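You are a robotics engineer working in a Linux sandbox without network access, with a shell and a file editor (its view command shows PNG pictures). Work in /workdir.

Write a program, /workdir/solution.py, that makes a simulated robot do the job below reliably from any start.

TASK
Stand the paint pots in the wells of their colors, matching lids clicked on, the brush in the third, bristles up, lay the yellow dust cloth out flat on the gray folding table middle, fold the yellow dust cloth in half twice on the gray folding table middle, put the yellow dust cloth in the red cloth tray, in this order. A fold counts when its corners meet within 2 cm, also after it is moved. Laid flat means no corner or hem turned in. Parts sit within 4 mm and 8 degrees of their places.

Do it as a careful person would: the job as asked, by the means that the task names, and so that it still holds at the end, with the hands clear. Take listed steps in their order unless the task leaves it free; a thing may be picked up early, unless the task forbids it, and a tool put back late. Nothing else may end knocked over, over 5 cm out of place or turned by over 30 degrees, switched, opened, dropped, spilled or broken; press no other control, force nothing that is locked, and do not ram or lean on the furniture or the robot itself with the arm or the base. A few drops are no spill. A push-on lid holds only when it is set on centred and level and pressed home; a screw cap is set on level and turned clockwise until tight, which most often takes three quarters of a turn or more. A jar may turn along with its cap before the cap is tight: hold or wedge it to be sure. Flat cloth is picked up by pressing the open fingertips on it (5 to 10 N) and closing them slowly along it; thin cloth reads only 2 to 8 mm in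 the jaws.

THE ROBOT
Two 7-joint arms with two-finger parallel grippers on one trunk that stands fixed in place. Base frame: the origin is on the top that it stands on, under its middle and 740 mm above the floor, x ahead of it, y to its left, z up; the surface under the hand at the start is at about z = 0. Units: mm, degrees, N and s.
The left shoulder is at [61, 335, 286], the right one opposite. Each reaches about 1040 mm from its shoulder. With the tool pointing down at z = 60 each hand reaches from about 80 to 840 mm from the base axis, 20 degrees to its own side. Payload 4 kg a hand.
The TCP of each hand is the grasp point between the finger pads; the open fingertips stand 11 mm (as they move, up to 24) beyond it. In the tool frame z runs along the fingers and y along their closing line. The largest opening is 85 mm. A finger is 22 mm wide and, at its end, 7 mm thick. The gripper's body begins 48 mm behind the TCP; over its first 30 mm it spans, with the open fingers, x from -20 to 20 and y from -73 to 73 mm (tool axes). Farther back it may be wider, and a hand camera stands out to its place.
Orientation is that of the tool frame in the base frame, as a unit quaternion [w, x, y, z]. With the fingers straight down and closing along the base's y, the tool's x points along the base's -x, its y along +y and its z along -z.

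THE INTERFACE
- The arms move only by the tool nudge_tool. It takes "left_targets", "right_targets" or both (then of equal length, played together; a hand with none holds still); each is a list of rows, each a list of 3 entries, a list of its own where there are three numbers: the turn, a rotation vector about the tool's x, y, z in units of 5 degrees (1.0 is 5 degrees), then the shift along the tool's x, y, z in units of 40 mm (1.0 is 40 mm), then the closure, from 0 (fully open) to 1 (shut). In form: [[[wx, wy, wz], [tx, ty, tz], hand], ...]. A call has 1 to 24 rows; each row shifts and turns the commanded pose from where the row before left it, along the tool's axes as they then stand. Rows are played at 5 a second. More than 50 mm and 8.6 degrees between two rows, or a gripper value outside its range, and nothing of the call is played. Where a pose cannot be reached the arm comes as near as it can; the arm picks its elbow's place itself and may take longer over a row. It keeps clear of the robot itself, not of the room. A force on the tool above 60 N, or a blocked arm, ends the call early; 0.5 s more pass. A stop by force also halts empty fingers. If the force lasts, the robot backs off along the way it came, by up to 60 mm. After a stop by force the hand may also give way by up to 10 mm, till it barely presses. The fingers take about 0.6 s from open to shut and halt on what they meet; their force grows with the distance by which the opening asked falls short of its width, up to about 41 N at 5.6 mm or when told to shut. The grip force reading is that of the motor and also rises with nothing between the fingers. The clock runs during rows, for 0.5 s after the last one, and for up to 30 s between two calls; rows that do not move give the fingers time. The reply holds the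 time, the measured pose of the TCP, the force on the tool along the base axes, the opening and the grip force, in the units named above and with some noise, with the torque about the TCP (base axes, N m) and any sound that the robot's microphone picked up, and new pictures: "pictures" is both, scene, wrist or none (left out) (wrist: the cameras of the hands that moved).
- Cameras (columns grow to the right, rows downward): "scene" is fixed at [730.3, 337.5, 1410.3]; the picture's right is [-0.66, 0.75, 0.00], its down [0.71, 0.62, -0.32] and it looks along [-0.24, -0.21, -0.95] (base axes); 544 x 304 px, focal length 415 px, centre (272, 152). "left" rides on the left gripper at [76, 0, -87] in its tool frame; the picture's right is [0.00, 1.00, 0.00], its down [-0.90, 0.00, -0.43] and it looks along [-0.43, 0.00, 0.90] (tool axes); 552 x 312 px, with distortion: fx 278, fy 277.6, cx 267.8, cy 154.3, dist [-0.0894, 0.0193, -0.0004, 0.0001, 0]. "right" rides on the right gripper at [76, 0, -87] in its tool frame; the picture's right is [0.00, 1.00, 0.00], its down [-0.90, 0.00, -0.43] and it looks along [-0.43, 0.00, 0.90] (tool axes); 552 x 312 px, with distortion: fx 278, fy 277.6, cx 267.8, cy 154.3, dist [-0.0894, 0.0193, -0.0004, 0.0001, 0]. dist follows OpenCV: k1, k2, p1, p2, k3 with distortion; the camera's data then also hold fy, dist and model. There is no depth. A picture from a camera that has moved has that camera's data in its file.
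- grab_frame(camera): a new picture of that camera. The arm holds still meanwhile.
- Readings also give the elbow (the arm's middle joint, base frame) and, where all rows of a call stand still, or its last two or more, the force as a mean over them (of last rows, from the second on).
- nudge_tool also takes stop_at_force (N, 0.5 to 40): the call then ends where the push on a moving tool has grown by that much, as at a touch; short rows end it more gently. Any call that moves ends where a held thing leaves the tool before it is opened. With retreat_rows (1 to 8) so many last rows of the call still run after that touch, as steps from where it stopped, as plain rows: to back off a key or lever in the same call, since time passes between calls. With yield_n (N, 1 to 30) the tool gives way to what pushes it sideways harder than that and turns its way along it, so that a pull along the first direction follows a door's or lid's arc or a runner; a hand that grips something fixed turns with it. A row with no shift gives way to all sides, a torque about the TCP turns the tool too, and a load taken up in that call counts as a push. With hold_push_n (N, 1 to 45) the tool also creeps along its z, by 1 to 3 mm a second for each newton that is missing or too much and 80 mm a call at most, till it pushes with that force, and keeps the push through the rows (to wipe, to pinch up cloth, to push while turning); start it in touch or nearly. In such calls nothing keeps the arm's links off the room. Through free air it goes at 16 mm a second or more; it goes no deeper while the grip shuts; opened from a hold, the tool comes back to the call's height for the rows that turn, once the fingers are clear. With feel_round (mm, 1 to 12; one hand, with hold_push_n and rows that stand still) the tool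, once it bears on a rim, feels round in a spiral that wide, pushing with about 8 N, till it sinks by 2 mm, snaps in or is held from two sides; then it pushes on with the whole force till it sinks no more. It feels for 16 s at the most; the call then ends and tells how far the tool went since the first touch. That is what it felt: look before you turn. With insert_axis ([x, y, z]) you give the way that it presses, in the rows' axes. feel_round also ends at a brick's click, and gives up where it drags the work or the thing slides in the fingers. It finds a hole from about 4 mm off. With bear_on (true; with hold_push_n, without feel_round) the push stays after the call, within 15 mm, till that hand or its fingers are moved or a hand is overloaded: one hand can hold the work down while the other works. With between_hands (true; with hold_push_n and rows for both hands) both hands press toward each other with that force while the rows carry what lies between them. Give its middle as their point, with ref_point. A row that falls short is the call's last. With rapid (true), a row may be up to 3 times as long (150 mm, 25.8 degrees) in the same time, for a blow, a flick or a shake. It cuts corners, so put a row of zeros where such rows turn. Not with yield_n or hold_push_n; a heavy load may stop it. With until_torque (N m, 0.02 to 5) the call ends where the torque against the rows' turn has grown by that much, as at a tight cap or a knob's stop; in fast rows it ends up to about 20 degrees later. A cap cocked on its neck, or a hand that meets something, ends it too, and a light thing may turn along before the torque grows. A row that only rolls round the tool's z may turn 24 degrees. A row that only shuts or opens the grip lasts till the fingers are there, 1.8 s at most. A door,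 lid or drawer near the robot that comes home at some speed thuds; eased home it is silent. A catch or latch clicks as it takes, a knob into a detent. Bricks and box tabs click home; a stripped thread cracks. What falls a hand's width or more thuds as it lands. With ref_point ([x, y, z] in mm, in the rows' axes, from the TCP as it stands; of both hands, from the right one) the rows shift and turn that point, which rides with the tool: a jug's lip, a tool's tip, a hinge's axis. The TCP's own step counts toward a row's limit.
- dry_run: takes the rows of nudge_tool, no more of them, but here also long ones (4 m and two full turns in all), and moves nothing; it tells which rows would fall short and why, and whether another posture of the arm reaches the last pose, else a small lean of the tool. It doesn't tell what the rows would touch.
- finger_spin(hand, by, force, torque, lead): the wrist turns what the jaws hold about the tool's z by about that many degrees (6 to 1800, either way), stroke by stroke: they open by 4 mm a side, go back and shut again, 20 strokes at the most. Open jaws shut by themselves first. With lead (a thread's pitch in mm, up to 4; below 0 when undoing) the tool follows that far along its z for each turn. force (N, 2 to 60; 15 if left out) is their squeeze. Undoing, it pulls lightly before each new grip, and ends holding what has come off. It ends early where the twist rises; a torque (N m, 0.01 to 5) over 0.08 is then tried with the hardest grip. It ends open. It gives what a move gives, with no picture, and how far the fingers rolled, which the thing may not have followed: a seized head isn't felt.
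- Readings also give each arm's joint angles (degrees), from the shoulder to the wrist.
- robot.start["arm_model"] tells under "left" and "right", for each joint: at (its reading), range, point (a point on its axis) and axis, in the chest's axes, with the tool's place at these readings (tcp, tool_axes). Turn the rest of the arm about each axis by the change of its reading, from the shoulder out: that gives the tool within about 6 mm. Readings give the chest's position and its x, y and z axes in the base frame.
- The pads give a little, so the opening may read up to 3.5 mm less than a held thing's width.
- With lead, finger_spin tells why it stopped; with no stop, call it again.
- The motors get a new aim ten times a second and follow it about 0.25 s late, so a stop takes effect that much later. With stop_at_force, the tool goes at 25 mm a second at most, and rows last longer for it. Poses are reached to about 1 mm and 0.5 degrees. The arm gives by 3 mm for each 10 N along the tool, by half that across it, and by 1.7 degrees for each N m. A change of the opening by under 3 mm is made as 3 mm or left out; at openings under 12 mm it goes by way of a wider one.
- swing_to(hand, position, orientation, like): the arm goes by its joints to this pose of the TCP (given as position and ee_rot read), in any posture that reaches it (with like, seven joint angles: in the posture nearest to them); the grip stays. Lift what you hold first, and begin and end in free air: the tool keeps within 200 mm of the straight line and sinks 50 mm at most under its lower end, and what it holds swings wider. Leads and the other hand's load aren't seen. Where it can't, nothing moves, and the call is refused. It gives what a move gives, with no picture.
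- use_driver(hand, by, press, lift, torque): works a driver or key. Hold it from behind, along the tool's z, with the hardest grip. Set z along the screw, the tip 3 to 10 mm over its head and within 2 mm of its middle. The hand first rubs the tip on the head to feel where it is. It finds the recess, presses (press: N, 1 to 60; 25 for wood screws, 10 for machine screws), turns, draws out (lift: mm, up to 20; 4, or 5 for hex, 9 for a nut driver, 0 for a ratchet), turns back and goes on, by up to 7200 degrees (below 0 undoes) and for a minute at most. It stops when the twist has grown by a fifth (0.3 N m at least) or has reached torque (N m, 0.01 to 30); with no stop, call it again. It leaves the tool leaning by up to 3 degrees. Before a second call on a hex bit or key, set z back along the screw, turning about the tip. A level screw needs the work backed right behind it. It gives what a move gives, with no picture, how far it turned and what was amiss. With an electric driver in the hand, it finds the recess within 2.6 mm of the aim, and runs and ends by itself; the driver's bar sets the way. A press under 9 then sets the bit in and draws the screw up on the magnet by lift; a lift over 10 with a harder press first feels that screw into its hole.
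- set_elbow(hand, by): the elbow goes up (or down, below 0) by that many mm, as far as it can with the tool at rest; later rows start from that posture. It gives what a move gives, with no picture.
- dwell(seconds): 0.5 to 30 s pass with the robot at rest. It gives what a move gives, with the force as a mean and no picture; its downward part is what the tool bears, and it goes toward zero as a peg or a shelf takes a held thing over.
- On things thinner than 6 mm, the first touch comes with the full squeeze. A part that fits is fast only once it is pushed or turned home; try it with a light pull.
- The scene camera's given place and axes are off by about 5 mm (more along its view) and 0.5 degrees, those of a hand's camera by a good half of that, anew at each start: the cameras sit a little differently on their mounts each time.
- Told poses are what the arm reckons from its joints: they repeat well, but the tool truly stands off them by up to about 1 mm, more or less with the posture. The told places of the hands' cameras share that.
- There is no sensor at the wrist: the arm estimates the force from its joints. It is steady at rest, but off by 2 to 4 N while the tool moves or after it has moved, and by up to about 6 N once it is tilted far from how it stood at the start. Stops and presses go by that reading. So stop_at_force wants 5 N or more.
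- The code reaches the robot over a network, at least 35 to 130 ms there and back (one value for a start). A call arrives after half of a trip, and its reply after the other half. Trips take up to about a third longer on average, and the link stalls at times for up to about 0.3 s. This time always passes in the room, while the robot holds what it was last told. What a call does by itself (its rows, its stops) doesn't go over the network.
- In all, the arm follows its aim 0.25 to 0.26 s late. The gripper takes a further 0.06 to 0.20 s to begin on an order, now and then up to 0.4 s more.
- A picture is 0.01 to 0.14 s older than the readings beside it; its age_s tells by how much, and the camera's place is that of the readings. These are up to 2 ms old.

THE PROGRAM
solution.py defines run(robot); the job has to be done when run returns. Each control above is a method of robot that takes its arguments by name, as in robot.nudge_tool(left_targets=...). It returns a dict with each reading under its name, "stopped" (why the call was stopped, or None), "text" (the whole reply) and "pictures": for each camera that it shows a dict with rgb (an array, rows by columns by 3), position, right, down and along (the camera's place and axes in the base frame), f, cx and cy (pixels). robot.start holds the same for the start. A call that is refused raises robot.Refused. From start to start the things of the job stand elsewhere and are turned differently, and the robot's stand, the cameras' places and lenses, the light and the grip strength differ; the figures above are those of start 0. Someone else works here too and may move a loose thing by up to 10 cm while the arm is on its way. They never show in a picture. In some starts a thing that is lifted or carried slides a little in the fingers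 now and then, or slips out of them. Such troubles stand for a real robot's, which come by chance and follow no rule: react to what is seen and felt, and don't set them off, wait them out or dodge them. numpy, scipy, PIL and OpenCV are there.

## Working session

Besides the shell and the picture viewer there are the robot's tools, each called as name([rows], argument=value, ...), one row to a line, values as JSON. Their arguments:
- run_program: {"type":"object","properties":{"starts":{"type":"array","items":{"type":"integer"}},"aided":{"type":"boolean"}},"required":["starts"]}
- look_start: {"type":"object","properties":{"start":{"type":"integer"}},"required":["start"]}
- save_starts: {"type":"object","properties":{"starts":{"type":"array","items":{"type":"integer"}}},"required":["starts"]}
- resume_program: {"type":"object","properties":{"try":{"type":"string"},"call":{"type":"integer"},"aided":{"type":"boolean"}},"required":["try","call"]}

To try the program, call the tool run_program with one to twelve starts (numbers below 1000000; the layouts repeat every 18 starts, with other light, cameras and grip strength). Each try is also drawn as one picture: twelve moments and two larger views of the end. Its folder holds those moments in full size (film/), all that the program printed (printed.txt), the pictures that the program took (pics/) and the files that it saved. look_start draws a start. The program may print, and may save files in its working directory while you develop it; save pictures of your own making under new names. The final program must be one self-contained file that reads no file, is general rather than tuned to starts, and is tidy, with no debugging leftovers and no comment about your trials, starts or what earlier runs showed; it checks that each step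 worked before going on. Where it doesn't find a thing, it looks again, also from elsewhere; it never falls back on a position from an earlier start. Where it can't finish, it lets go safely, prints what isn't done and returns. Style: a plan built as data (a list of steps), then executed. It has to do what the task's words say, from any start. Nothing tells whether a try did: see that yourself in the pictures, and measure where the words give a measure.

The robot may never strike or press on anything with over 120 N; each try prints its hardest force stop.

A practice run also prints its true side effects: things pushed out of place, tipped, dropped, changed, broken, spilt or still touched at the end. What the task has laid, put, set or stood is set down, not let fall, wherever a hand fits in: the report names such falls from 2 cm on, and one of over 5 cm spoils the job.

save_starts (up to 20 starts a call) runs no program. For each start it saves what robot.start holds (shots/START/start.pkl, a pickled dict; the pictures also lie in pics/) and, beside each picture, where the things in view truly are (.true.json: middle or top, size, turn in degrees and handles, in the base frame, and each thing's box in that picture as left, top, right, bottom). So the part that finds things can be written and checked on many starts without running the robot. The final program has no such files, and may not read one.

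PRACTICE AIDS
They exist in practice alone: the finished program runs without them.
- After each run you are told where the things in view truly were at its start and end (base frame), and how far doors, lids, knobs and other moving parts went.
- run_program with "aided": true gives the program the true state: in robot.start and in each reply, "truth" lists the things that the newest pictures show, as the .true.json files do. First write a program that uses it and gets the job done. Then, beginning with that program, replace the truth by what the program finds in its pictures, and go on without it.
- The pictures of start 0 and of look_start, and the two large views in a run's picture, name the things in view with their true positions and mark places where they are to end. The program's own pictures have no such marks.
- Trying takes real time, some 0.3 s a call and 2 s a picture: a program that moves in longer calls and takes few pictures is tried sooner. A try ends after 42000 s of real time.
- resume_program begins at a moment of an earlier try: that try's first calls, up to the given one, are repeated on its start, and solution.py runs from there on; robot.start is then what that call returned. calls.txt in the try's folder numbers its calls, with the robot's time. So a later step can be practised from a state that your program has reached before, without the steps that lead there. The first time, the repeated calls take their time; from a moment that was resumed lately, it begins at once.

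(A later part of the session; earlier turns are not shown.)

```bash
cd /workdir && cat src/h_work.py
```

```text
# ---------------------------------------------------------------- the steps with the cloth
# A folded cloth's outline is kept in one order. Folded once: an open corner, the two ends of the crease, the other open
# corner. Folded twice: the second crease's open end, the cloth's centre, the first crease's ends, the corners that meet.

HALF, QUARTER = np.array([276.0, 167.0]), np.array([168.0, 139.0])


def ordered(quad, like):
    """The corners of a four-sided figure in the order of those of a like one."""
    orders = [np.roll(quad[::step], shift, 0) for step in (1, -1) for shift in range(4)]
    return min(orders, key=lambda order: ((order - order.mean(0) - like + like.mean(0)) ** 2).sum())


def fitted(shape, places, firm):
    """A shape, turned and shifted so that its firm corners lie on these places."""
    old, new = (corners[firm] - corners[firm].mean(0) for corners in (shape, places))
    turn = bearing(((old * new).sum(), (spun(old, 90) * new).sum()))
    return spun(shape - shape[firm].mean(0), turn) + places[firm].mean(0)


class ClothWork:
    """Spreading, folding and stowing the cloth; each step ends with a look at what it has done."""
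    SHARE, SHORT, OVERSHOOT, BACK = 0.46, 45.0, 3.0, 0.0
    OVERHANG, FACE_LEAN, TRAY_LEAN = 34.0, 70.0, 25.0

    def __init__(self, scene):
        self.scene, self.body, self.handler = scene, scene.body, ClothHandler(scene)
        self.near = None
        self.folds, self.corners, self.floor = 0, None, 0.0     # how often it is folded, and where it lies so
        self.laid, self.first_fold = None, None                 # the flight that last laid it out, and the next one
        self.shunned = []                                       # grips that have not served: place, radius, what is left of their promise
        self.awkward = []                                       # where it has lain flat but could not be folded
        self.landings = []                                      # where it has been laid in this round
        self.rounds, self.misses, self.creased = 0, 0, False
        self.random = np.random.default_rng(0)

    @property
    def leeway(self):
        """A factor on the limits of the checks: where many rounds have failed, the camera may be measuring a little off."""
        return 1 + 0.04 * np.clip(self.rounds - 5, 0, 7)

    def see(self, height, corners=None, z=2.0):
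        """The cloth from above, whole if it can be had; it is sought all over the table if need be."""
        body, scene, yaw = self.body, self.scene, 0.0
        if corners is not None:
            self.near, yaw = corners.mean(0), np.clip(wrap(box_round(corners)[1] + 90, 180), -60, 60)
        if rows_between(body.right.aim, body.rest_pose(body.right)) > 0.5:
            body.travel({body.right: body.rest_pose(body.right)})
        spots, sheet = [spot[0] for spot in SURVEY + FURTHER], None
        for attempt in range(len(spots)):
            view = scene.look(self.near, height, yaw, ahead=0.17 * height)
            try:
                sheet = Sheet(view, self.near, z=z)
            except Trouble:
                self.near, height = np.array(spots[attempt], float), 500
                continue
            self.near = sheet.centre
            if sheet.whole or attempt >= 3:
                return sheet
            height, yaw = min(height + 50, 560), (yaw, 30, -30)[attempt]
        raise Trouble("the cloth was not found")

    # ------------------------------------------------------------ spreading

    @staticmethod
    def corner_grip(corner, side, opening=40, inset=12):
        """The pinch near a corner that closes along its first or its second side."""
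        along, turn = corner.sides[side], (1, -1)[side]
        angle = np.clip((corner.sides[1] - corner.sides[0]) % 360, 30, 90)
        depth = 30 + 12 / math.tan(math.radians(angle))
        return Grip(corner.xy + heading(along) * depth + heading(along + 90 * turn) * inset, along, opening, 15, slant=45 * turn)

    def edge_hold(self, grips, span, body):
        """The hold by two points of the cloth's edge. The wider they are apart, the less hangs below them."""
        length = min(np.prod(CLOTH) / (span + 29), CLOTH[0] + 10)
        return Lay(grips, span, length - 49, 30, max(span + 27, CLOTH[1] - 30), body, nearest=230,
                   lean=(Lay.LEAN / 2, Lay.LEAN, Lay.LEAN, Lay.LEAN, -2.5, -2.5), strict=6,
                   then=lambda flight: [self.first_hold(flight.shape, flight)], after=self.staleness)

    def hem_hold(self, corners, opening=40, inset=12):
        """The hold by the hem that lies between the first and the last of these four corners."""
        corners = corners[::int(np.sign(-cv2.contourArea(np.float32(corners), True)))]
        inward = bearing(corners[1] + corners[2] - corners[0] - corners[3])
        a, b = corners[[0, 3]] + heading(inward) * (inset - 12) * 0.75
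        grips = [self.corner_grip(Corner(a, (inward - 90, inward)), 1, opening, inset),
                 self.corner_grip(Corner(b, (inward, inward + 90)), 0, opening, inset)]
        return self.edge_hold(grips, CLOTH[int(apart(a, b) < 300)] - 5 - 2 * inset, inward)

    def staleness(self, flight):
        """The cost of laying the cloth where it could not be folded, or just as it has been laid in vain."""
        awkward = sum(abs(ordered(quad, flight.shape) - flight.shape).max() < 50 for quad in self.awkward)
        repeats = sum(abs(shape - flight.shape).max() < 50 for shape in self.landings)
        return 15 * awkward + 5 * max(0, repeats - 1)

    def corner_holds(self, sheet, luck):
        """Ways to hang the cloth by a hem or by one corner, each with its promise, the most promising first."""
        holds = []
        for (worth, a, b, length), sides in itertools.product(sheet.hems(), ((1, 0), (0, 0), (1, 1))):
            grips, askew = [self.corner_grip(a, sides[0]), self.corner_grip(b, sides[1])], sides != (1, 0)
            holds.append((worth * 0.45 ** askew, self.edge_hold(grips, length - 29 - 18 * askew, bearing(b.xy - a.xy) + 90)))
        for corner, side in itertools.product(sheet.corners()[:6], (0, 1)):
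            grip = self.corner_grip(corner, side)
            holds.append((0.005 + 0.03 * corner.trust,
                          Lay([grip], 0, math.hypot(*CLOTH) - 45, 30, 200, grip.heading + grip.slant, stray=3, nearest=280)))
        holds = [(worth * self.random.uniform(luck, 1) * math.prod(
            left for grip in hold.grips for xy, radius, left in self.shunned if apart(grip.xy, xy) < radius), hold) for worth, hold in holds]
        return sorted(holds, key=lambda pair: -pair[0])

    def spread(self, sheet, luck):
        """Lifts the cloth and lays it down anew; gives its corners as they are meant to lie, or None."""
        handler, least, flight = self.handler, math.inf, None
        for worth, hold in self.corner_holds(sheet, luck):
            doubt = -25 * math.log(worth + 1e-9)
            if doubt + 8 > least:
                break
            option = handler.plan(hold)
            if option and doubt + option.cost < least:
                least, flight = doubt + option.cost, option
        if not flight:
            raise Trouble("no corner of the cloth can be reached")
        return self.lay(flight, 9)

    def lay(self, flight, force, thickest=math.inf):
        """Makes a flight that lays the cloth out. A hem that has been held twice running had better trail the next time."""
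        grips, held = list(flight.grips.values()), self.handler.pinch(flight, force)
        missed = (held < 1.6) | (held > thickest)
        if missed.any():
            self.shunned += [(grip.xy, 15, 0.25) for grip, miss in zip(grips, missed) if miss]
            return self.handler.put_back(flight, grips[0].opening + 2)
        again = self.laid and all(min(apart(grip.xy, corner) for corner in self.laid.shape[:2]) < 70 for grip in grips)
        self.folds, self.floor, self.laid = 0, 0.0, flight
        self.handler.glide(flight)
        self.landings.append(flight.shape)
        self.handler.set_down(flight)
        self.shunned = [(corner, 70, 0.5) for corner in flight.shape[:2] if again]
        return flight.shape

    def unfold(self, sheet, attempt):
        """Opens a fold that is not true. A small, light pinch takes the top layer alone."""
        corners, opening, force = ordered(sheet.quad(), self.corners), 36 + 2 * attempt, 7 + attempt
        if self.folds == 1 and attempt < 2:
            flight = self.handler.plan(self.hem_hold(corners, opening, 16))
            if flight and flight.cost < 35:
                return self.lay(flight, force, 3.6)
        if self.folds == 1:
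            place, inward = corners[[0, 3]].mean(0), unit(corners[1] - corners[0])
        else:
            place, inward = corners[0] + unit(corners[3] - corners[0]) * (70 if self.floor else 45), unit(corners[1] - corners[0])
        grip = Grip(place + inward * ((31, 46, 38)[attempt % 3] + 8 * self.floor), bearing(inward), opening, height=2 + self.floor, slant=0.0)
        flight = self.handler.plan(Lay([grip], 0, 340, 40, 200, grip.heading, stray=3, nearest=280))
        return flight and self.lay(flight, force)

    def stretch_side(self, ends, lack):
        """Stretches a line between two corners, or else as much of it as can be reached from the end that was last held."""
        held = np.array([bool(self.laid) and min(apart(end, xy) for xy in self.laid.shape[:2]) < 80 for end in ends])
        moves = np.outer((-1, 1), unit(ends[1] - ends[0]) * (lack + 10))
        for cuts in np.array([(0, 0), (0, 0.28), (0.28, 0), (0, 0.52), (0.52, 0)]):
            spots = ends + (ends[::-1] - ends) * cuts[:, None]
            shares = (1 + 4 * (held & (cuts == 0))) * np.clip((self.handler.room(spots + moves) - 10) / 15, 0.01, 1)
            if (held.all() or not (cuts * held).any()) and self.handler.stretch(spots, moves * shares[:, None] / shares.sum()):
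                return True
        return False

    def draw_taut(self, sheet):
        """Stretches the sides or the diagonals that fall short the most; tells whether it could."""
        spots, groups = sheet.slack()
        groups.sort(key=lambda group: 6 * ((0, 2) in group) - max(group.values()))
        return any(any([self.stretch_side(spots[list(pair)], lack) for pair, lack in group.items() if lack > 5]) for group in groups)

    def stroke_tips(self, tips, least):
        """Strokes out the corners that stand up or lie turned over; tells whether there were any."""
        return any([self.handler.stroke(xy, outward, 2 * max(flaw, 9) + 10) for xy, outward, flaw in tips if flaw >= least])

    def turning_holds(self, quad, corner):
        """The holds that turn most of the cloth over and leave this corner uncovered."""
        for way, share in ((1, 0.74), (1, 0.63), (-1, 0.68)):
            step = way * (-1) ** corner
            near, far = quad.take(corner + step * np.array([(0, -1), (1, 2)]), 0, mode="wrap")
            yield self.middle_hold(*near + (far - near) * share, 2 * share * apart(near[0], far[0]), (14, 14), 46.0, lean=(-10, -20),
                                   strict=30, stray=4, nearest=230, rear=FORBIDDEN * unit(far[0] - near[0]),
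                                   then=lambda flight: [self.hem_hold(flight.shape[[3, 0, 1, 2]])])

    def turn_over(self, sheet):
        """Opens a tip that lies turned under: the cloth is turned over, the tip stroked out, and the cloth laid by that hem."""
        flights = map(self.handler.plan, self.turning_holds(sheet.quad(), int(np.argmax(sheet.strays()[1]))))
        flight = next((flight for flight in flights if flight and flight.cost < 40), None)
        if not flight:
            return None
        if self.handler.pinch(flight, 9).min() < 1.6:
            return self.handler.put_back(flight, 48)
        self.handler.glide(flight)
        self.handler.let_go(flight)
        sheet = self.see(480, flight.shape)
        corners = ordered(sheet.quad(), flight.shape)[[3, 0, 1, 2]]
        if self.stroke_tips([tip for tip in sheet.tips() if min(apart(tip[0], corners[i]) for i in (0, 3)) < 1], 6):
            corners = ordered(self.see(480, corners).quad(), corners)
        flight = self.handler.plan(self.hem_hold(corners))
        return self.lay(flight, 9) if flight else corners

    def smooth(self, sheet, limits):
        """Draws a cloth that lies nearly open taut and strokes its tips out, while that helps; gives the last look."""
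        stretches = strokes = 0
        while sheet.fits(CLOTH, 75, 60, 26, 45) and not sheet.fits(CLOTH, *limits):
            if stretches < 2 and not sheet.fits(CLOTH, *limits[:3], 45) and self.draw_taut(sheet):
                stretches += 1
            elif strokes < 1 and sheet.fits(CLOTH, *limits[:3] + 2, 36) and self.stroke_tips(sheet.tips(), limits[3]):
                strokes += 1
            else:
                break
            sheet = self.see(480, sheet.quad())
        return sheet

    def lay_flat(self):
        scene, shape = self.scene, self.corners if self.folds else None
        scene.heap, self.shunned, self.landings, self.rounds = [], [], [], self.rounds + 1
        self.near = scene.middle + (40, -30) if self.near is None else self.near
        scene.tray.find(scene.look(scene.tray.xy, 400, -20, ahead=60))
        for attempt in range(14):
            sheet = self.see(480, shape, 2 + self.floor)
            limits = np.add((18, 12, 8, 6) if self.creased else (7.5, 10, 7.5, 5.8), np.clip(attempt - 5, 0, 3) * 0.7)
            sheet = self.smooth(sheet, limits)
            if self.handler.outside(sheet.quad()) < 0.3 and sheet.fits(CLOTH, *limits):
                self.first_fold = self.handler.plan(self.first_hold(sheet.quad(), self.laid))
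                if self.first_fold and self.first_fold.cost < FORBIDDEN / 2:
                    return
                self.awkward.append(sheet.quad())
            if self.folds and sheet.folded and attempt < 4:
                shape = self.unfold(sheet, attempt)
                continue
            curled = sheet.fits(CLOTH, 22, 16, 14, 36) and sheet.strays()[1].max() > 8.5
            shape = self.turn_over(sheet) if curled else None
            shape = self.spread(sheet, 1.0 if attempt < 2 else 0.4) if shape is None else shape
        raise Trouble("the cloth does not come to lie flat")

    # ------------------------------------------------------------ folding

    @staticmethod
    def middle_hold(a, b, length, insets, opening, **how):
        """The hold by the two ends of a line across the middle of a cloth of this length."""
        line = unit(b - a)
        grips = [Grip(xy, bearing(line) + 90, opening, upright=7) for xy in (a + line * insets[0], b - line * insets[1])]
        return Hold(grips, apart(a, b) - sum(insets) - 2, (length - opening) / 2, opening / 2 - 4, apart(a, b), **how)

    def first_hold(self, corners, laid):
        """The hold by the middles of the long sides. The hem that the cloth was laid out by had better come underneath."""
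        corners = np.roll(corners, -int(apart(corners[1], corners[2]) > apart(corners[0], corners[1])), 0)
        inset = (14, 17, 12)[self.misses % 3]
        return self.middle_hold(corners[:2].mean(0), corners[2:].mean(0), CLOTH[0], (inset, inset), 46.0, lean=(-15, -34, -38),
                                bias=1.0, clockwise=0.12, rear=-5 * heading(laid.course) if laid else np.zeros(2))

    def wings(self, flight):
        """What each hand's camera sees of the pinched cloth: for the leading and the trailing side, how far it reaches."""
        return np.array([wings(self.scene.shoot(hand), hand, flight.ahead) for hand in flight.keys])

    def fold_once(self):
        flight = self.first_fold
        held, reaches = self.handler.pinch(flight, 9), self.wings(flight)[:, :, 1]
        if held.min() < 1.9 or np.any(abs(reaches[:, 0] - reaches[:, 1]) > 16):
            self.misses += 1
            self.handler.put_back(flight, 80)
            raise Trouble("the middles of the cloth's sides could not be taken")
        self.handler.glide(flight)
        self.handler.let_go(flight)
        self.check_half(flight.shape[[3, 0, 1, 2]], 4.0)

    def check_half(self, corners, slack=0.0):
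        """Looks at the cloth that is folded once: a layer that stands out makes it too long, or spoils its outline."""
        sheet = self.see(360, corners)
        self.folds, self.corners = 1, ordered(sheet.quad(), corners)
        first, _, second, open_side = side_lengths(self.corners)
        slack += 4 * (self.leeway - 1)
        if abs(open_side - HALF[0]) > 4.3 + slack or abs(first - second) > 4.5 + slack \
                or not sheet.fits(HALF, 12, 12, 3.4 + slack / 2, 6 + slack):
            raise Trouble("the first fold is not true")

    def press_crease(self):
        a, b = self.corners[1:3]
        line, outward = unit(b - a), unit(a + b - self.corners[0] - self.corners[3])
        self.handler.pat(np.linspace(a + line * 13, b - line * 13, round(apart(a, b) / 28)) - outward * 7, outward)
        self.creased = True
        self.check_half(self.corners)

    @property
    def edge(self):
        return self.scene.middle[1] + HALF_TABLE[1]

    def slide_to_edge(self, goal, height):
        """Slides the folded cloth to the goal, where a part of it stands out over the table's left edge."""
        firm = goal[:, 1] < self.edge - 60
        for short in (7, 0, 0, 0):
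            self.handler.drag(self.corners, goal - (0, short))
            self.corners = fitted(goal, ordered(self.see(height, goal, 3).quad(), goal), firm)
            if abs((self.corners - goal)[~firm, 1].mean()) < 4:
                return
        raise Trouble("the cloth did not come to the table's edge")

    def depth_at_edge(self, xy, outward):
        """How much of the cloth, from this spot of its outline inward, the fingers can take beside the table."""
        return (xy[1] - self.edge - 11 * abs(outward[0]) - 4) / outward[1]

    def arch(self, half):
        """The arch that takes the first corner of a cloth that is folded once to its last."""
        held, outward, length = half[0] + (half[1] - half[0]) * self.SHARE, unit(half[0] - half[3]), apart(half[0], half[3])
        length += 2 * (held - half[0]) @ outward + self.OVERSHOOT
        return Arch(held - outward * length, bearing(outward), length, self.depth_at_edge(held, outward))

    def place_at_edge(self):
        """Where the cloth that is folded once had best lie for a short side to be taken. That side's corners come first."""
        options, ways = [], []
        for half, course, x in itertools.product((self.corners, self.corners[::-1]), range(90, 121, 5), range(320, 441, 40)):
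            turn = wrap(course - bearing(half[0] - half[3]))
            goal = spun(half - half[0] - (half[1] - half[0]) * self.SHARE, turn) + (x, self.edge + self.OVERHANG - 3)
            keys = self.arch(goal).keys(self.SHORT)
            ways.append([*self.handler.edge_approach(keys[0], heading(course)), *keys])
            options.append((((course - 90) / 12) ** 2 + (turn / 60) ** 2 + ((x - 370) / 80) ** 2, half, goal))
        costs = self.body.rate({self.body.left: np.array(ways)}) + [option[0] for option in options]
        if costs.min() >= FORBIDDEN:
            raise Trouble("no place at the table's edge serves")
        return options[np.argmin(costs)][1:]

    def way_back(self, arch, quarter):
        """The hand's poses that tow the cloth to the table's middle, and the arch and the corners of the fold there."""
        start, centre, shares = tip_of(arch.keys(self.SHORT)[-1])[:2], quarter.mean(0), np.linspace(0, 1, 6)
        rim, options, ways = subdivided(quarter[None, [0, 1, 2, 3, 0]], 3)[0], [], []
        for dx, dy, turn in itertools.product((30, 60, 90), (-30, 20, 60), range(-60, 61, 20)):
            def carried(points, share=1.0):
                return spun(points - centre, turn * share) + centre + (self.scene.middle + (dx, dy) - centre) * share

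            there = dataclasses.replace(arch, far=carried(arch.far), course=arch.course + turn)
            tow = [tip_pose(carried(start, share), Arch.END, arch.course + turn * share - 90,
                            heading(arch.course + turn * share) * Arch.LEANS[-1]) for share in shares]
            ways.append([*tow, *there.keys()[Arch.TOP:]])
            room = min(self.handler.room(carried(rim, share)).min() for share in shares[1:])
            options.append((((dx - 30) / 50) ** 2 + (dy / 60) ** 2 + (turn / 35) ** 2 + 25 * self.handler.outside(carried(quarter))
                            + 3 * min(squeeze(room, 5, 40), 20), np.array(tow), there, carried(quarter)))
        costs = self.body.rate({self.body.left: np.array(ways)}) + [option[0] for option in options]
        if costs.min() >= FORBIDDEN:
            raise Trouble("no way back to the table's middle")
        return options[np.argmin(costs)][1:]

    def close_fold(self, arch):
        keys = arch.keys()
        self.body.play_out(Path(self.body.left).through([keys[Arch.TOP:-3]], 110).through([keys[-3:]], 60).wait(1))

    def reopen_fold(self, arch):
        self.body.play_out(Path(self.body.left).up(25, speed=70).through([arch.keys()[[Arch.TOP + 1, Arch.TOP]]], 110).wait(2))

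    def fold_again(self):
        """Both layers of a short side can be taken only at the table's edge. From there they are brought back and folded over."""
        body, hand = self.body, self.body.left
        self.corners, goal = self.place_at_edge()
        self.slide_to_edge(goal, 360)
        half, arch = self.corners, self.arch(self.corners)
        tow, there, quarter = self.way_back(arch, np.array([half[[0, 3]].mean(0), half[1:3].mean(0), half[2], half[3]]))
        keys = arch.keys(self.SHORT)
        self.handler.take_edge(keys[0], heading(arch.course), 1.5)
        body.play_out(Path(hand).through([keys[1:-3]], 110).through([keys[-3:]], 60).wait(1))
        self.handler.tow(tow)
        self.reopen_fold(there)
        self.close_fold(there)
        self.handler.slip_out(np.r_[heading(there.course) * self.BACK, 0])
        if not self.lies_folded(quarter, 10, 8, 6, 9.5):
            raise Trouble("the second fold is not true")

    def lies_folded(self, corners, *limits):
        """Looks at the cloth that is folded twice."""
        sheet = self.see(260, corners, 3 + self.floor)
        self.folds, self.corners = 2, ordered(sheet.quad(), corners)
        return sheet.fits(QUARTER, *np.multiply(limits, self.leeway))

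    # ------------------------------------------------------------ into the tray

    def tray_flight(self):
        """The hand's keys from the grip on the corners that meet, over the table and down into the tray."""
        tray, corners, hand = self.scene.tray, self.corners, self.body.left
        outward = unit(corners[3] - corners[1])
        facing, grip = bearing(outward), corners[3] - outward * self.depth_at_edge(corners[3], outward)
        drop, slant = apart(grip, corners[1]), wrap(facing - bearing(corners[3] - corners[2]))
        ways, costs = [], []
        for turn, side, hanging, landing in itertools.product(range(4), (-90, 90), (20, 32, 44), (self.TRAY_LEAN, 16)):
            yaw = tray.yaw + 90 * turn
            course = facing + wrap(yaw + slant - facing)
            ahead, slack = heading(course), (np.roll(tray.INSIDE, turn) - QUARTER) / 2
            end = tray.xy + ahead * (drop - math.hypot(*QUARTER) / 2) \
                - spun((slack - np.minimum(20, slack)) * np.sign(heading(slant)), yaw)
            rise = ((0, 4, self.FACE_LEAN), (5, 50, self.FACE_LEAN - 15), (50, 160, 40), (110, drop + 125, 20))
            glide = ((drop + 26, drop + 125, hanging), (drop + 26, drop + 50, hanging), (drop - 6, drop + 2, hanging),
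                     (drop / 2 - 16, drop / 2 + 4, (hanging + landing) / 2), (18, 38, landing), (0, 12, landing))
            ways.append([tip_pose(grip - outward * back, z, facing + side, -outward * lean) for back, z, lean in rise]
                        + [tip_pose(end - ahead * back, z, course + side, -ahead * lean) for back, z, lean in glide])
            costs.append(abs(hanging - 30) / 20 + (self.TRAY_LEAN - landing) / 2 + turn % 2)
        costs = self.body.rate({hand: np.array(ways)}) + costs
        if costs.min() >= FORBIDDEN:
            raise Trouble("no way into the tray")
        return np.array(ways[np.argmin(costs)]), outward

    def stow(self):
        body, hand, tray = self.body, self.body.left, self.scene.tray
        tray.find(self.scene.look(tray.xy, 400, -20, ahead=60))
        shape = self.corners - self.corners[3]
        self.slide_to_edge(spun(shape, 120 - bearing(-shape[1])) + (400, self.edge + self.OVERHANG), 260)
        keys, outward = self.tray_flight()
        self.handler.take_edge(keys[0], outward, 3.3)
        body.play_out(Path(hand).through([keys[1:3]], 110).through([keys[3:5]], 190).through([keys[5:6]], 120).wait(5))
        body.play_out(Path(hand).through([keys[6:8]], 130).through([keys[8:]], 80).wait(1))
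        self.handler.slip_out()
        self.floor, turn = tray.FLOOR, bearing(tip_of(keys[-1])[:2] - tip_of(keys[5])[:2]) - bearing(outward)
        if not self.lies_folded(spun(self.corners - self.corners.mean(0), turn) + tray.xy, 12, 12, 8, 16):
            raise Trouble("the cloth does not lie folded in the tray")
```

```bash
cd /workdir && cat src/g_cloth.py
```

```text
# ---------------------------------------------------------------- handling the cloth
# Most moves with the cloth are of one kind: pinch it, let it hang, glide it onto the table and let go.
# Held by two corners it spreads out. Held by the ends of its middle line it falls in half, corner on corner.

MIDDLE_SIZE = 400.0
ROBOT_BLOCKS = [block((0, 0), (0, 0), 50, 60), block((0, 0), (42, 0), 32, 110),
                block((61, 335), (61, 335), 54, 300), block((61, -335), (61, -335), 54, 300)]


@dataclasses.dataclass
class Grip:
    """A place to pinch: the fingers close along the heading, give or take the play in degrees."""
    xy: np.ndarray
    heading: float
    opening: float
    play: float = 0.0
    height: float = 2.0
    upright: float = 12.0       # the lean that costs one
    slant: float = None         # at a corner: from the heading to the line that halves the corner


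@dataclasses.dataclass
class Hold:
    """How the cloth hangs from its grips, and how it is to lie behind them when it has landed."""
    grips: list
    span: float                 # between the hands
    drop: float                 # from the fingertips down to the hem
    lead: float                 # of the cloth ahead of the hands
    width: float
    body: float = None          # held by an edge or a corner: the heading from there into the cloth
    lean: tuple = (0.0,)        # of the fingers, in the last keys
    strict: float = 12.0        # the miss of that lean that costs one
    rear: tuple = (0.0, 0.0)    # toward the side that had better trail, as long as the cost of its leading
    clockwise: float = 0.0      # the cost of each degree that the cloth is turned that way, which tends to skew it
    bias: float = 0.0           # of the pinches, toward the side that will trail
    stray: float = 25.0         # the cost of landing wholly outside the table's middle
    nearest: float = 0.0        # the least x that is sought for the middle of the landed cloth
    then: object = None         # from a flight to the holds that may come next, the likeliest first
    after: object = None        # from a flight to the further cost of how it leaves the cloth
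    EXACT = 0                   # in so many last keys the lean has to be the wished one

    @property
    def length(self):
        return self.drop + self.lead

    @property
    def glide(self):
        """Rows of distance ahead and height of the fingertips that lay the cloth out behind them, hem first."""
        drop = self.drop
        return np.array([(0, drop + 18), (70, drop - 22), (drop / 2 + 58, drop / 2), (drop + 14, 32), (drop + 36, 18)])


class Lay(Hold):
    """A hold by an edge. Its glide ends straight down, so that the held hem lands ahead, and with a stroke onward."""
    OVER, SLANT, PULL, LEAN, EXACT = 28.0, -4.0, 2.8, 28.0, 2

    @property
    def length(self):
        return self.drop + self.lead + 20

    @property
    def glide(self):
        drop, end = self.drop, self.drop + 32
        return np.vstack([super().glide[:3], (drop + 10, self.OVER + 16), (end, self.OVER),
                          (end + self.SLANT, 10), (end + self.SLANT, 5), (end + 35, 5)])


@dataclasses.dataclass
class Flight:
    """A planned move: each hand's grip and its keys from the pinch on, and how the cloth lands."""
    cost: float
    hold: Hold
    grips: dict
    keys: dict
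    course: float
    ahead: np.ndarray           # at the pinch: toward the side of the cloth that will lead
    shape: np.ndarray           # the landed cloth's corners, the two by the hands first

    def part(self, first, last=None):
        return [keys[first:last] for keys in self.keys.values()]


@dataclasses.dataclass
class Arch:
    """How one hand, which holds a hem by its faces, carries it over to the far end of the cloth."""
    far: np.ndarray             # where the held spot of the hem is to come to lie
    course: float               # from there along the cloth
    length: float
    depth: float                # of the cloth between the fingers
    ANGLES = np.radians([0, 25, 57, 90, 115, 137, 155, 168, 180])
    LEANS = np.array([-70, -53, -24, 8, 29, 40, 46, 48, 48.0])
    TOP, HEIGHT, END = 3, 1.07, 14.0

    def keys(self, short=0.0):
        """The hand's poses, if the hem is to stop so far short of the end."""
        radius, onward = (self.length - short) / 2 - self.depth, heading(self.course)
        places = (self.length + short) / 2 + radius * np.cos(self.ANGLES)
        heights = 4 + (self.END - 4) * self.ANGLES / np.pi + self.HEIGHT * radius * np.sin(self.ANGLES)
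        return by_tips([pose(self.far + onward * place, height, self.course - 90, onward * lean, 0.0)
                        for place, height, lean in zip(places, heights, self.LEANS)])


class ClothHandler:
    """Plans and makes single moves with the cloth."""
    STRETCH, TILT = 6.0, 0.7

    def __init__(self, scene):
        self.scene, self.body = scene, scene.body

    # ------------------------------------------------------------ planning

    @staticmethod
    def pinch_ways(hand, grip):
        """The ways down onto a grip, with their costs."""
        ways, costs = [], []
        for turn in (0.0, -grip.play, grip.play)[:3 if grip.play else 1]:
            for yaw in hand.yaws(grip.xy, grip.heading + 90 + turn):
                for lean in (0, -4, 4, -10, 10, -20, 20):
                    low = tip_pose(grip.xy + heading(yaw) * lean * 0.4, grip.height + abs(lean) * 0.17, yaw,
                                   heading(yaw) * lean, grip.opening)
                    ways.append([moved(low, dz=SAFE_HEIGHT), moved(low, dz=40), low])
                    costs.append((turn / 15) ** 2 + (lean / grip.upright) ** 2)
        return np.array(ways), np.array(costs)

    def pinches(self, grips, keep=3):
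        """The cheapest ways to take the grips, no two alike in their wrists' turns: (cost, {hand: (grip, pose)})."""
        body, found = self.body, []
        for hands in itertools.permutations(body.hands):
            options = [self.pinch_ways(hand, grip) for hand, grip in zip(hands, grips)]
            options += [(np.array([[body.rest_pose(hands[1])] * 3]), 0.0)] * (2 - len(grips))
            trials = [Rehearsal(hand, ways, body.blocks(), steps=1) for hand, (ways, _) in zip(hands, options)]
            costs = [trial.cost + extra for trial, (_, extra) in zip(trials, options)]
            picks = np.array(list(itertools.product(*[np.argsort(cost)[:10] for cost in costs])))
            gaps = gap_between(trials[0].balls[picks[:, 0]], COARSE_RADII, trials[1].balls[picks[:, 1]], COARSE_RADII)
            total = sum(cost[pick] for cost, pick in zip(costs, picks.T)) + 2 * tightest(gaps, 10, 45)
            seen = []
            for i in np.argsort(total):
                lows = np.array([trial.ways[pick, -1] for trial, pick in zip(trials, picks[i])])
                if total[i] < FORBIDDEN and all(abs(lows[:, 3] - other).max() > 90 for other in seen):
                    seen.append(lows[:, 3])
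                    found.append((float(total[i]), dict(zip(hands, zip(grips, lows)))))
        return sorted(found, key=lambda option: option[0])[:keep]

    def ease(self, grips):
        """The cost of taking these grips."""
        return min([FORBIDDEN] + [cost for cost, _ in self.pinches(grips, 1)])

    def outside(self, corners):
        """The share of a rectangle that lies outside the table's middle."""
        u, v = (share.reshape(-1, 1) for share in np.meshgrid(*[np.linspace(0.03, 0.97, 12)] * 2))
        points = corners[..., :1, :] + u * (corners[..., 1:2, :] - corners[..., :1, :]) \
            + v * (corners[..., 3:, :] - corners[..., :1, :])
        return np.clip((abs(points - self.scene.middle).max(-1) - MIDDLE_SIZE / 2) / 24 + 0.5, 0, 1).mean(-1)

    def room(self, points):
        """How far these places on the table are from the robot and from all that stands there."""
        tray = self.scene.tray
        beside = (abs(spun(points - tray.xy, -tray.yaw)) - (tray.LENGTH / 2, tray.WIDTH / 2)).max(-1)
        return np.minimum(plan_gap(points, np.array(ROBOT_BLOCKS + self.body.things())).min(-1), beside)

    def landings(self, hold):
        """Places to land the cloth on: rows of cost, the hands' last x and y, and their course; and the cloth's corners."""
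        shifts = np.array([(x, y) for x in range(-40, 161, 20) for y in range(-120, 121, 30)], float)
        centres = np.maximum(self.scene.middle, (hold.nearest, -math.inf)) + shifts
        along, aside = np.linspace(20 - hold.glide[-1, 0], hold.lead + 6, 21), np.linspace(-0.5, 0.5, 17) * hold.width
        swept = np.array([*itertools.product(along, aside[::8]), *itertools.product(along[::10], aside)])
        rows, corners = [], []
        for course in range(-180, 180, 15):
            ends = centres + heading(course) * (hold.length / 2 - hold.lead)
            shapes = centres[:, None] + rectangle((0, 0), course, hold.length, hold.width)
            cost = hold.stray * self.outside(shapes) + (shifts ** 2).sum(1) / 130 ** 2 \
                + 2 * squeeze(self.room(ends[:, None] + spun(swept, course)).min(1), 4, 25)
            best = np.argsort(cost)[[0, 1, 2, 4, 7, 11, 17, 25]]
            rows.append(np.c_[cost[best], ends[best], np.full(len(best), course)]), corners.append(shapes[best])
        rows, corners = np.vstack(rows), np.vstack(corners)
        return rows[rows[:, 0] < FORBIDDEN], corners[rows[:, 0] < FORBIDDEN]

    @staticmethod
    def ways(hold, taken, ends, courses):
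        """For each landing, each hand's keys from the pinch to the end of the glide, and how far the cloth turns."""
        glide, places = hold.glide, np.array([grip.xy for grip, _ in taken.values()])
        centre = places.mean(0)
        line = bearing(places[0] - places[-1]) if len(places) == 2 else hold.body + 90
        if hold.body is None:
            turns = wrap(courses - line - 90, 180)
        else:
            ahead = line + 90 + 180 * (abs(wrap(line + 90 - hold.body)) < 90)
            turns = wrap(courses - ahead)
        onward = np.array([heading(course) for course in courses])
        shares = np.r_[0, 0, 0, 0.33, 0.67, [1] * (1 + len(glide))]
        spans = np.r_[0, min(hold.span, apart(places[0], places[-1])), [hold.span] * (len(shares) - 2)]
        ways = {}
        for (hand, (grip, low)), side in zip(taken.items(), (1, -1) if len(places) == 2 else (0,)):
            half = np.array([[heading(line + turn * share) * side for share in shares] for turn in turns])
            keys = np.zeros(half.shape[:2] + (7,))
            keys[:, :, :2] = centre + (ends - onward * glide[-1, 0] - centre)[:, None] * shares[:, None] + half * spans[:, None] / 2
            keys[:, 6:, :2] += onward[:, None] * glide[:, :1]
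            keys[:, 0, :2] = grip.xy
            keys[:, :, 2] = np.r_[max(min(110.0, hold.drop / 2), tip_of(low)[2]), [hold.drop + 45] * 5, glide[:, 1]]
            twist = 0.0
            if grip.slant is not None:
                twist = wrap(bearing(-heading(line) * side - heading(ahead)) - grip.heading - grip.slant)
            keys[:, :, 3] = low[3] + turns[:, None] * shares + twist * np.r_[0, 0.5, 0.5, [1] * (3 + len(glide))]
            ways[hand] = keys
        wishes = onward[:, None] * np.r_[[0] * (len(shares) - len(hold.lean)), hold.lean][:, None]
        leans = easy_leans({hand: keys[:, :, :3].reshape(-1, 3) for hand, keys in ways.items()}, wishes.reshape(-1, 2))
        for hand, (grip, low) in taken.items():
            keys = ways[hand]
            misses, last = leans[hand].reshape(wishes.shape) - wishes, len(shares) - hold.EXACT
            misses[:, last:] *= np.maximum(0, 1 - 6 / (np.linalg.norm(misses[:, last:], axis=2, keepdims=True) + 1e-9))
            keys[:, :, 4:6] = wishes + misses
            keys[:, 0, 4:6] = (keys[:, 0, 4:6] + low[4:6]) / 2
            ways[hand] = np.concatenate([np.tile(low, (len(turns), 1, 1)), by_tips(keys)], 1)
            ways[hand][:, :2, :2] -= hold.bias * np.array([[heading(angle)] for angle in courses - turns])
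        return ways, turns

    def flights(self, hold, pinches=None):
        """The flights that can be made with a hold, the easiest first."""
        pinches = pinches or self.pinches(hold.grips)
        rows, shapes = self.landings(hold) if pinches else ((), ())
        flights = []
        for cost, taken in pinches if len(rows) else ():
            ways, turns = self.ways(hold, taken, rows[:, 1:3], rows[:, 3])
            ahead = np.array([heading(angle) for angle in rows[:, 3] - turns])
            total = cost + rows[:, 0] + (turns / 120) ** 2 + np.maximum(0, ahead @ hold.rear) - hold.clockwise * np.minimum(0, turns)
            easy, onward = np.ones(len(rows), bool), np.array([heading(course) for course in rows[:, 3]])
            for hand, keys in ways.items():
                leans = (keys[:, -len(hold.lean):, 4:6] * onward[:, None]).sum(2)
                total += (((leans - hold.lean) / hold.strict) ** 2).mean(1)
                if hold.EXACT:
                    total += 1.5 * np.maximum(leans[:, -1], 0) + np.linalg.norm(keys[:, -1, 4:6], axis=1) / 3
                azimuth = np.degrees(np.arctan2(*(keys[:, :, 1::-1] - hand.model.shoulder[1::-1]).transpose(2, 0, 1)))
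                easy &= abs(keys[:, :, 3] - azimuth).max(1) < 185
            ranks = ((rows[:, 3] == rows[:, 3:]) & (total < total[:, None])).sum(1)
            picks = np.flatnonzero(easy)[np.argsort((total + 0.8 * ranks)[easy])[:52]]
            strains = self.body.rate({hand: keys[picks] for hand, keys in ways.items()}) if len(picks) else ()
            flights += [(Flight(total[i] + strain, hold, {hand: grip for hand, (grip, _) in taken.items()},
                                {hand: keys[i] for hand, keys in ways.items()}, rows[i, 3], ahead[i], shapes[i]), strain)
                        for i, strain in zip(picks, strains)]
        flights.sort(key=lambda pair: pair[0].cost)
        for flight, strain in flights[:3] if flights and flights[0][0].cost >= FORBIDDEN else ():
            eased, flight.keys = self.body.polish(flight.keys, np.r_[[0.02] * (len(hold.glide) + 5), 0.1, 0.3])
            flight.cost += eased - strain
        return sorted((flight for flight, _ in flights if flight.cost < FORBIDDEN), key=lambda flight: flight.cost)

    def plan(self, hold):
        """The best flight for a hold, with a view to the move that is to follow it; or None."""
        tried = []
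        for flight in self.flights(hold):
            if flight.cost >= min([FORBIDDEN] + [other.cost - 0.3 for other in tried]) or len(tried) == 16:
                break
            if all(abs(flight.shape - other.shape).max() > 45 for other in tried):
                flight.cost += hold.after(flight) if hold.after else 0
                if hold.then:
                    flight.cost += min(FORBIDDEN / 2, max(self.ease(following.grips) for following in hold.then(flight)))
                tried.append(flight)
        tried.sort(key=lambda flight: flight.cost)
        best = None
        for flight in tried[:5]:
            if best and best.cost < flight.cost + 1.5:
                break
            if hold.then and flight.cost < FORBIDDEN / 2:
                following = self.flights(hold.then(flight)[0])
                flight.cost += min(following[0].cost, FORBIDDEN / 4) * 0.7 if following else FORBIDDEN / 2
            best = flight if not best or flight.cost < best.cost else best
        return best

    # ------------------------------------------------------------ moving

    def press(self, lows, force):
        """Sets the fingertips on the cloth at these poses; a hand with none keeps out of the way."""
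        body = self.body
        body.travel({hand: moved(lows[hand], dz=SAFE_HEIGHT) if hand in lows else body.rest_pose(hand) for hand in body.hands})
        body.play_out(Path(*lows).to(*[moved(low, dz=14) for low in lows.values()]))
        for hand in lows:
            hand.aim = moved(hand.pose, opening=hand.aim[6])
        body.play_out(Path(*lows).to(*[moved(low, dz=1) for low in lows.values()], rows=2))
        self.bear_down(list(lows), force)

    def bear_down(self, hands, force):
        self.body.play(Path(*hands).to(*[hand.braced(force) for hand in hands], rows=3).wait(1), hold_push_n=force)

    def slide_jaws(self, hands, openings, force, stroke=(0.0, 0.0)):
        """Opens or closes the fingers step by step while their tips stay pressed on the cloth.

        The tips reach out as they close, and the hand makes room for that a row late, so that the push never drops."""
        path, step = Path(*hands), np.array(stroke) / len(openings)
        rises = 0.6 * np.diff(tip_reach(np.r_[hands[0].aim[6], openings]))
        for opening, rise in zip(openings, rises if rises.sum() < 0 else np.r_[0.3, rises]):
            path.to(*[moved(p, step, rise, opening) for p in path.ends()])
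        self.body.play(path.wait(2) if step.any() else path, hold_push_n=force)

    def rise_to(self, hands, height, speed):
        self.body.play_out(Path(*hands).to(*[moved(hand.aim, dz=height - tip_of(hand.aim)[2]) for hand in hands], speed=speed))

    def pinch(self, flight, force):
        """Pinches the cloth up and lifts it a little; gives the thickness in each of the hold's grips."""
        hands, opening = list(flight.keys), flight.hold.grips[0].opening
        self.press({hand: keys[0] for hand, keys in flight.keys.items()}, force)
        self.slide_jaws(hands, [*np.linspace(opening, 14, max(2, round(opening / 16)))[1:], 0.0], force)
        self.rise_to(hands, 26, 60)
        return np.array([hand.opening for hand in hands])

    def put_back(self, flight, opening):
        """Undoes a pinch: the fingers draw the cloth flat again as they open."""
        hands = list(flight.keys)
        self.rise_to(hands, 4, 60)
        self.bear_down(hands, 7)
        self.slide_jaws(hands, np.linspace(14, opening, round(opening / 14)), 7)
        self.rise_to(hands, 35, 90)

    def hang(self, flight):
        """Lifts the pinched cloth and draws the hands apart, a hem till it is taut. The rest of the flight keeps that span."""
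        hands, wide = list(flight.keys), [keys[3] for keys in flight.keys.values()]
        by_hem = isinstance(flight.hold, Lay)
        slack = max(-8.0 * by_hem, flight.hold.span - apart(flight.hold.grips[0].xy, flight.hold.grips[-1].xy))
        line = unit((tip_of(wide[0]) - tip_of(wide[-1]))[:2])

        def widened(by):
            return [moved(p, side * line * by / 2) for p, side in zip(wide, (1, -1))]

        def tension():
            return float((hands[-1].force - hands[0].force)[:2] @ line / 2)

        self.body.play_out(Path(*hands).through(flight.part(1, 2), 130).through(flight.part(2, 3), 190).wait(1))
        if len(hands) < 2:
            return
        gain, idle = -min(slack, 16) * by_hem, None
        if slack + gain > 8 and self.body.play(Path(*hands).to(*widened(gain), speed=14), stop_at_force=12):
            gain = apart(*[tip_of(hand.pose) for hand in hands]) - flight.hold.span - 8
        for gain in np.arange(gain, min(gain + 37, 25), 4) if by_hem else ():
            self.body.play_out(Path(*hands).to(*widened(gain)).wait(3))
            idle = np.clip(tension(), 0, 4) if idle is None else idle
            if tension() - idle > Lay.PULL:
                break
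        self.change_span(flight, gain)

    def change_span(self, flight, gain):
        """Fits the rest of a flight to the span that the cloth has allowed. With a much shorter one it is planned anew."""
        first, second = flight.part(3)
        lines = (first - second)[:, :2] / np.linalg.norm((first - second)[:, :2], axis=1, keepdims=True)
        first[:, :2] += lines * gain / 2
        second[:, :2] -= lines * gain / 2
        if gain < -14:
            taken = {hand: (flight.grips[hand], keys[0]) for hand, keys in flight.keys.items()}
            others = self.flights(dataclasses.replace(flight.hold, span=flight.hold.span + gain), [(0.0, taken)])
            if not others:
                raise Trouble("the cloth is held too short to be laid out")
            flight.keys, flight.course, flight.shape = others[0].keys, others[0].course, others[0].shape

    def glide(self, flight):
        """Lets the pinched cloth hang, and lays it out behind the hands."""
        hands = list(flight.keys)
        self.hang(flight)
        self.body.raise_elbows(hands, 15)
        self.body.play_out(Path(*hands).through(flight.part(3, 8), 190).wait(4))
        self.body.raise_elbows(hands, 12)
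        path = Path(*hands).through(flight.part(8, 10), 150)
        if any(hand.joints[1] < 0 for hand in hands):   # the upper arm passes the upright, where its elbow may stray
            self.body.play_out(path)
            self.body.raise_elbows(hands, 22)
            path = Path(*hands)
        self.body.play_out(path.through(flight.part(10, 12), 90))

    def let_go(self, flight):
        """Lets go of a crease and draws the fingers off it."""
        path = Path(*flight.keys).grip(36, 2).wait(1)
        self.body.play_out(path.to(*[moved(p, heading(flight.course) * 40, 30) for p in path.ends()], speed=80).up(70))

    def set_down(self, flight):
        """Lands the held hem. The fingers open, pressed on it, as they stroke onward, and so draw the pinches flat.

        Where the arms have no room for that, the hem is just let go."""
        body, hands, onward = self.body, list(flight.keys), heading(flight.course)
        path, stroke = Path(*hands), onward * np.diff(flight.hold.glide[-2:, 0])
        landed = [moved(keys[-2], dz=np.linalg.norm(keys[-2, 4:6]) * 0.17) for keys in flight.keys.values()]
        path.through(flight.part(-3, -2), 60).to(*landed, speed=60)
        if body.make_room({hand: np.vstack([rows, moved(rows[-1], stroke)]) for hand, rows in path.rows.items()}):
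            body.play_out(path.wait(1))
            if body.make_room({hand: np.array([hand.aim, moved(hand.aim, stroke)]) for hand in hands}):
                self.bear_down(hands, 9)
                self.slide_jaws(hands, np.linspace(12, 44, 5), 9, stroke)
                body.play_out(Path(*hands).up(30, speed=90).up(70))
                return
        body.play_out(Path(*hands).grip(44, 3).up(100))

    def stretch(self, spots, moves):
        """Presses both hands on the cloth and draws it taut between them; tells whether they could reach."""
        line = bearing(spots[1] - spots[0])
        found = [option for turn in (0, 90) for option in self.pinches([Grip(xy, line + turn, 0.0, upright=20) for xy in spots], 1)]
        for cost, taken in sorted(found, key=lambda option: option[0]):
            ways = {hand: np.array([[low, moved(low, move)]]) for (hand, (_, low)), move in zip(taken.items(), moves)}
            if max(cost, self.body.rate(ways)[0]) < FORBIDDEN / 4:
                self.press({hand: way[0, 0] for hand, way in ways.items()}, self.STRETCH)
                path = Path(*ways).to(*[moved(hand.aim, move) for hand, move in zip(ways, moves)], speed=40)
                self.body.play(path.wait(2), hold_push_n=self.STRETCH)
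                self.body.play_out(Path(*ways).up(12, speed=30).up(100))
                return True
        return False

    def stroke(self, corner, outward, length):
        """Strokes a corner flat from so far inside it. One finger holds the cloth down while the other one opens."""
        opening = min(length + 22, 80.0)
        shift = outward * (opening - 10) / 2
        for _, taken in self.pinches([Grip(corner - outward * (length + 12) + shift, bearing(outward), opening, 15)], 1):
            for hand, (_, low) in taken.items():
                self.press({hand: by_tips(np.r_[tip_of(low) - (*shift, 0), low[3], low[4:6] + outward * self.TILT, 10])}, 8)
                self.slide_jaws([hand], np.linspace(10, opening, 9)[1:], 8, shift)
                self.body.play_out(Path(hand).up(30, speed=90).up(70))
                return True
        return False

    def pat(self, spots, outward):
        """Presses the cloth flat with the shut fingertips, spot after spot."""
        body, options = self.body, []
        for hand in body.hands:
            ways, costs = [], []
            for yaw, lean, aside in itertools.product(hand.yaws(spots[0], bearing(outward) + 90), (0, -10, 10, -20, 20), (0, -5, 5)):
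                lows = [tip_pose(spot, 2 + abs(aside) * 0.19, yaw, outward * lean + across(outward) * aside)
                        for spot in (spots[0], spots[-1])]
                ways.append([moved(lows[0], dz=SAFE_HEIGHT), *lows, moved(lows[1], dz=SAFE_HEIGHT)])
                costs.append((lean / 14) ** 2 + (aside / 4) ** 2 + abs(yaw - hand.aim[3]) / 180)
            costs = body.rate({hand: np.array(ways)}) + costs
            options.append((costs.min() + (hand is body.right), hand, ways[np.argmin(costs)]))
        cost, hand, way = min(options, key=lambda option: option[0])
        if cost >= FORBIDDEN:
            for part in np.array_split(spots, 2) if len(spots) > 2 else ():
                self.pat(part, outward)
            return
        body.travel({other: way[0] if other is hand else body.rest_pose(other) for other in body.hands})
        path = Path(hand)
        for low in np.linspace(way[1], way[2], len(spots)):
            body.play_out(path.to(moved(low, dz=26)).to(moved(low, dz=3), speed=60))
            body.play(Path(hand).wait(5), hold_push_n=14)
            path = Path(hand).to(moved(low, dz=26))
        body.play_out(path.up(100))

    def drag(self, corners, goal):
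        """Slides a folded cloth, with the open fingertips pressed on its middle, till its corners lie at the goal."""
        hand, start, end = self.body.left, corners.mean(0), goal.mean(0)
        diagonal = bearing(corners[3] - corners[1])
        shares, ways, costs = np.linspace(0, 1, 7), [], []
        least, rim = wrap(bearing(goal[3] - goal[1]) - diagonal), subdivided(corners[None, [0, 1, 2, 3, 0]], 3)[0] - start
        for bow, late, yaw, lean, whole in itertools.product((0, 0.12, -0.1, -0.2), (0.0, 0.35), hand.yaws(start, diagonal, 45),
                                                             (0, -8, 8, -16, 16), (least, least - 360 * np.sign(least))[:1 + (abs(least) > 90)]):
            places = start + np.outer(shares, end - start) + np.outer(np.sin(np.pi * shares ** 0.7), across(end - start) * bow)
            turns = whole * np.clip((shares - late) / 0.6, 0, 1)
            room = self.room(np.array([place + spun(rim, turn) for place, turn in zip(places, turns)]))
            ways.append([pose(place, 7 + abs(lean) * 0.17, yaw + turn, heading(yaw + turn) * lean, 80) for place, turn in zip(places, turns)])
            costs.append(abs(bow) * 8 + abs(lean) / 4 + late + abs(whole) / 90 + abs(wrap(yaw - diagonal - 90, 180)) / 20
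                         + 3 * np.minimum(squeeze(room[1:].min(), 0, 30), 20))
        ways = by_tips(ways)
        costs = self.body.rate({hand: ways}) + costs
        if costs.min() >= FORBIDDEN:
            raise Trouble("no way to slide the cloth")
        way = ways[np.argmin(costs)]
        self.press({hand: way[0]}, 9)
        self.body.play(Path(hand).through([way[1:] + np.eye(7)[2] * (hand.aim[2] - way[0, 2])], 90).wait(1), hold_push_n=9)
        self.body.play_out(Path(hand).up(30, speed=80).up(70))

    def take_edge(self, key, outward, least):
        """Takes the part of the cloth that stands out over the table's edge by its faces; it must be at least so thick."""
        body, hand = self.body, self.body.left
        above, beside, wide = self.edge_approach(key, outward)
        body.travel({hand: above})
        body.play_out(Path(hand).to(beside).to(wide, speed=70).wait(1))
        body.play_out(Path(hand).grip(14, 4).grip(0).wait(2))
        if hand.opening < least:
            body.play_out(Path(hand).grip(70, 3).to(beside, speed=70).to(above))
            raise Trouble("the fingers did not take all the layers")

    @staticmethod
    def edge_approach(key, outward):
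        return [moved(key, outward * 25, 135, 70), moved(key, outward * 50, 0, 70), moved(key, opening=70)]

    def tow(self, keys):
        """Presses the leaning fingers down on what lies under them and slides it along through these poses."""
        body, hand = self.body, self.body.left
        body.play(Path(hand).up(-10, speed=12), stop_at_force=6)
        sunk = np.eye(7)[2] * (hand.aim[2] - 2 - keys[0, 2])
        body.play_out(Path(hand).through([keys + sunk], 90).wait(1))

    def slip_out(self, back=(0.0, 0.0, 0.0)):
        """Lets go of an edge that is held by its faces: the upper finger opens, and the lower one is drawn out."""
        body, hand = self.body, self.body.left
        axes, loose = axes_of(hand.aim), moved(hand.aim, opening=32)
        loose[:3] += axes[:, 1] * np.sign(axes[2, 1]) * 14
        body.play_out(Path(hand).to(loose, rows=3).wait(2))
        body.play_out(Path(hand).to(loose - np.r_[unit(axes[:, 2] + back) * 45, np.zeros(4)], speed=70).up(90))
```

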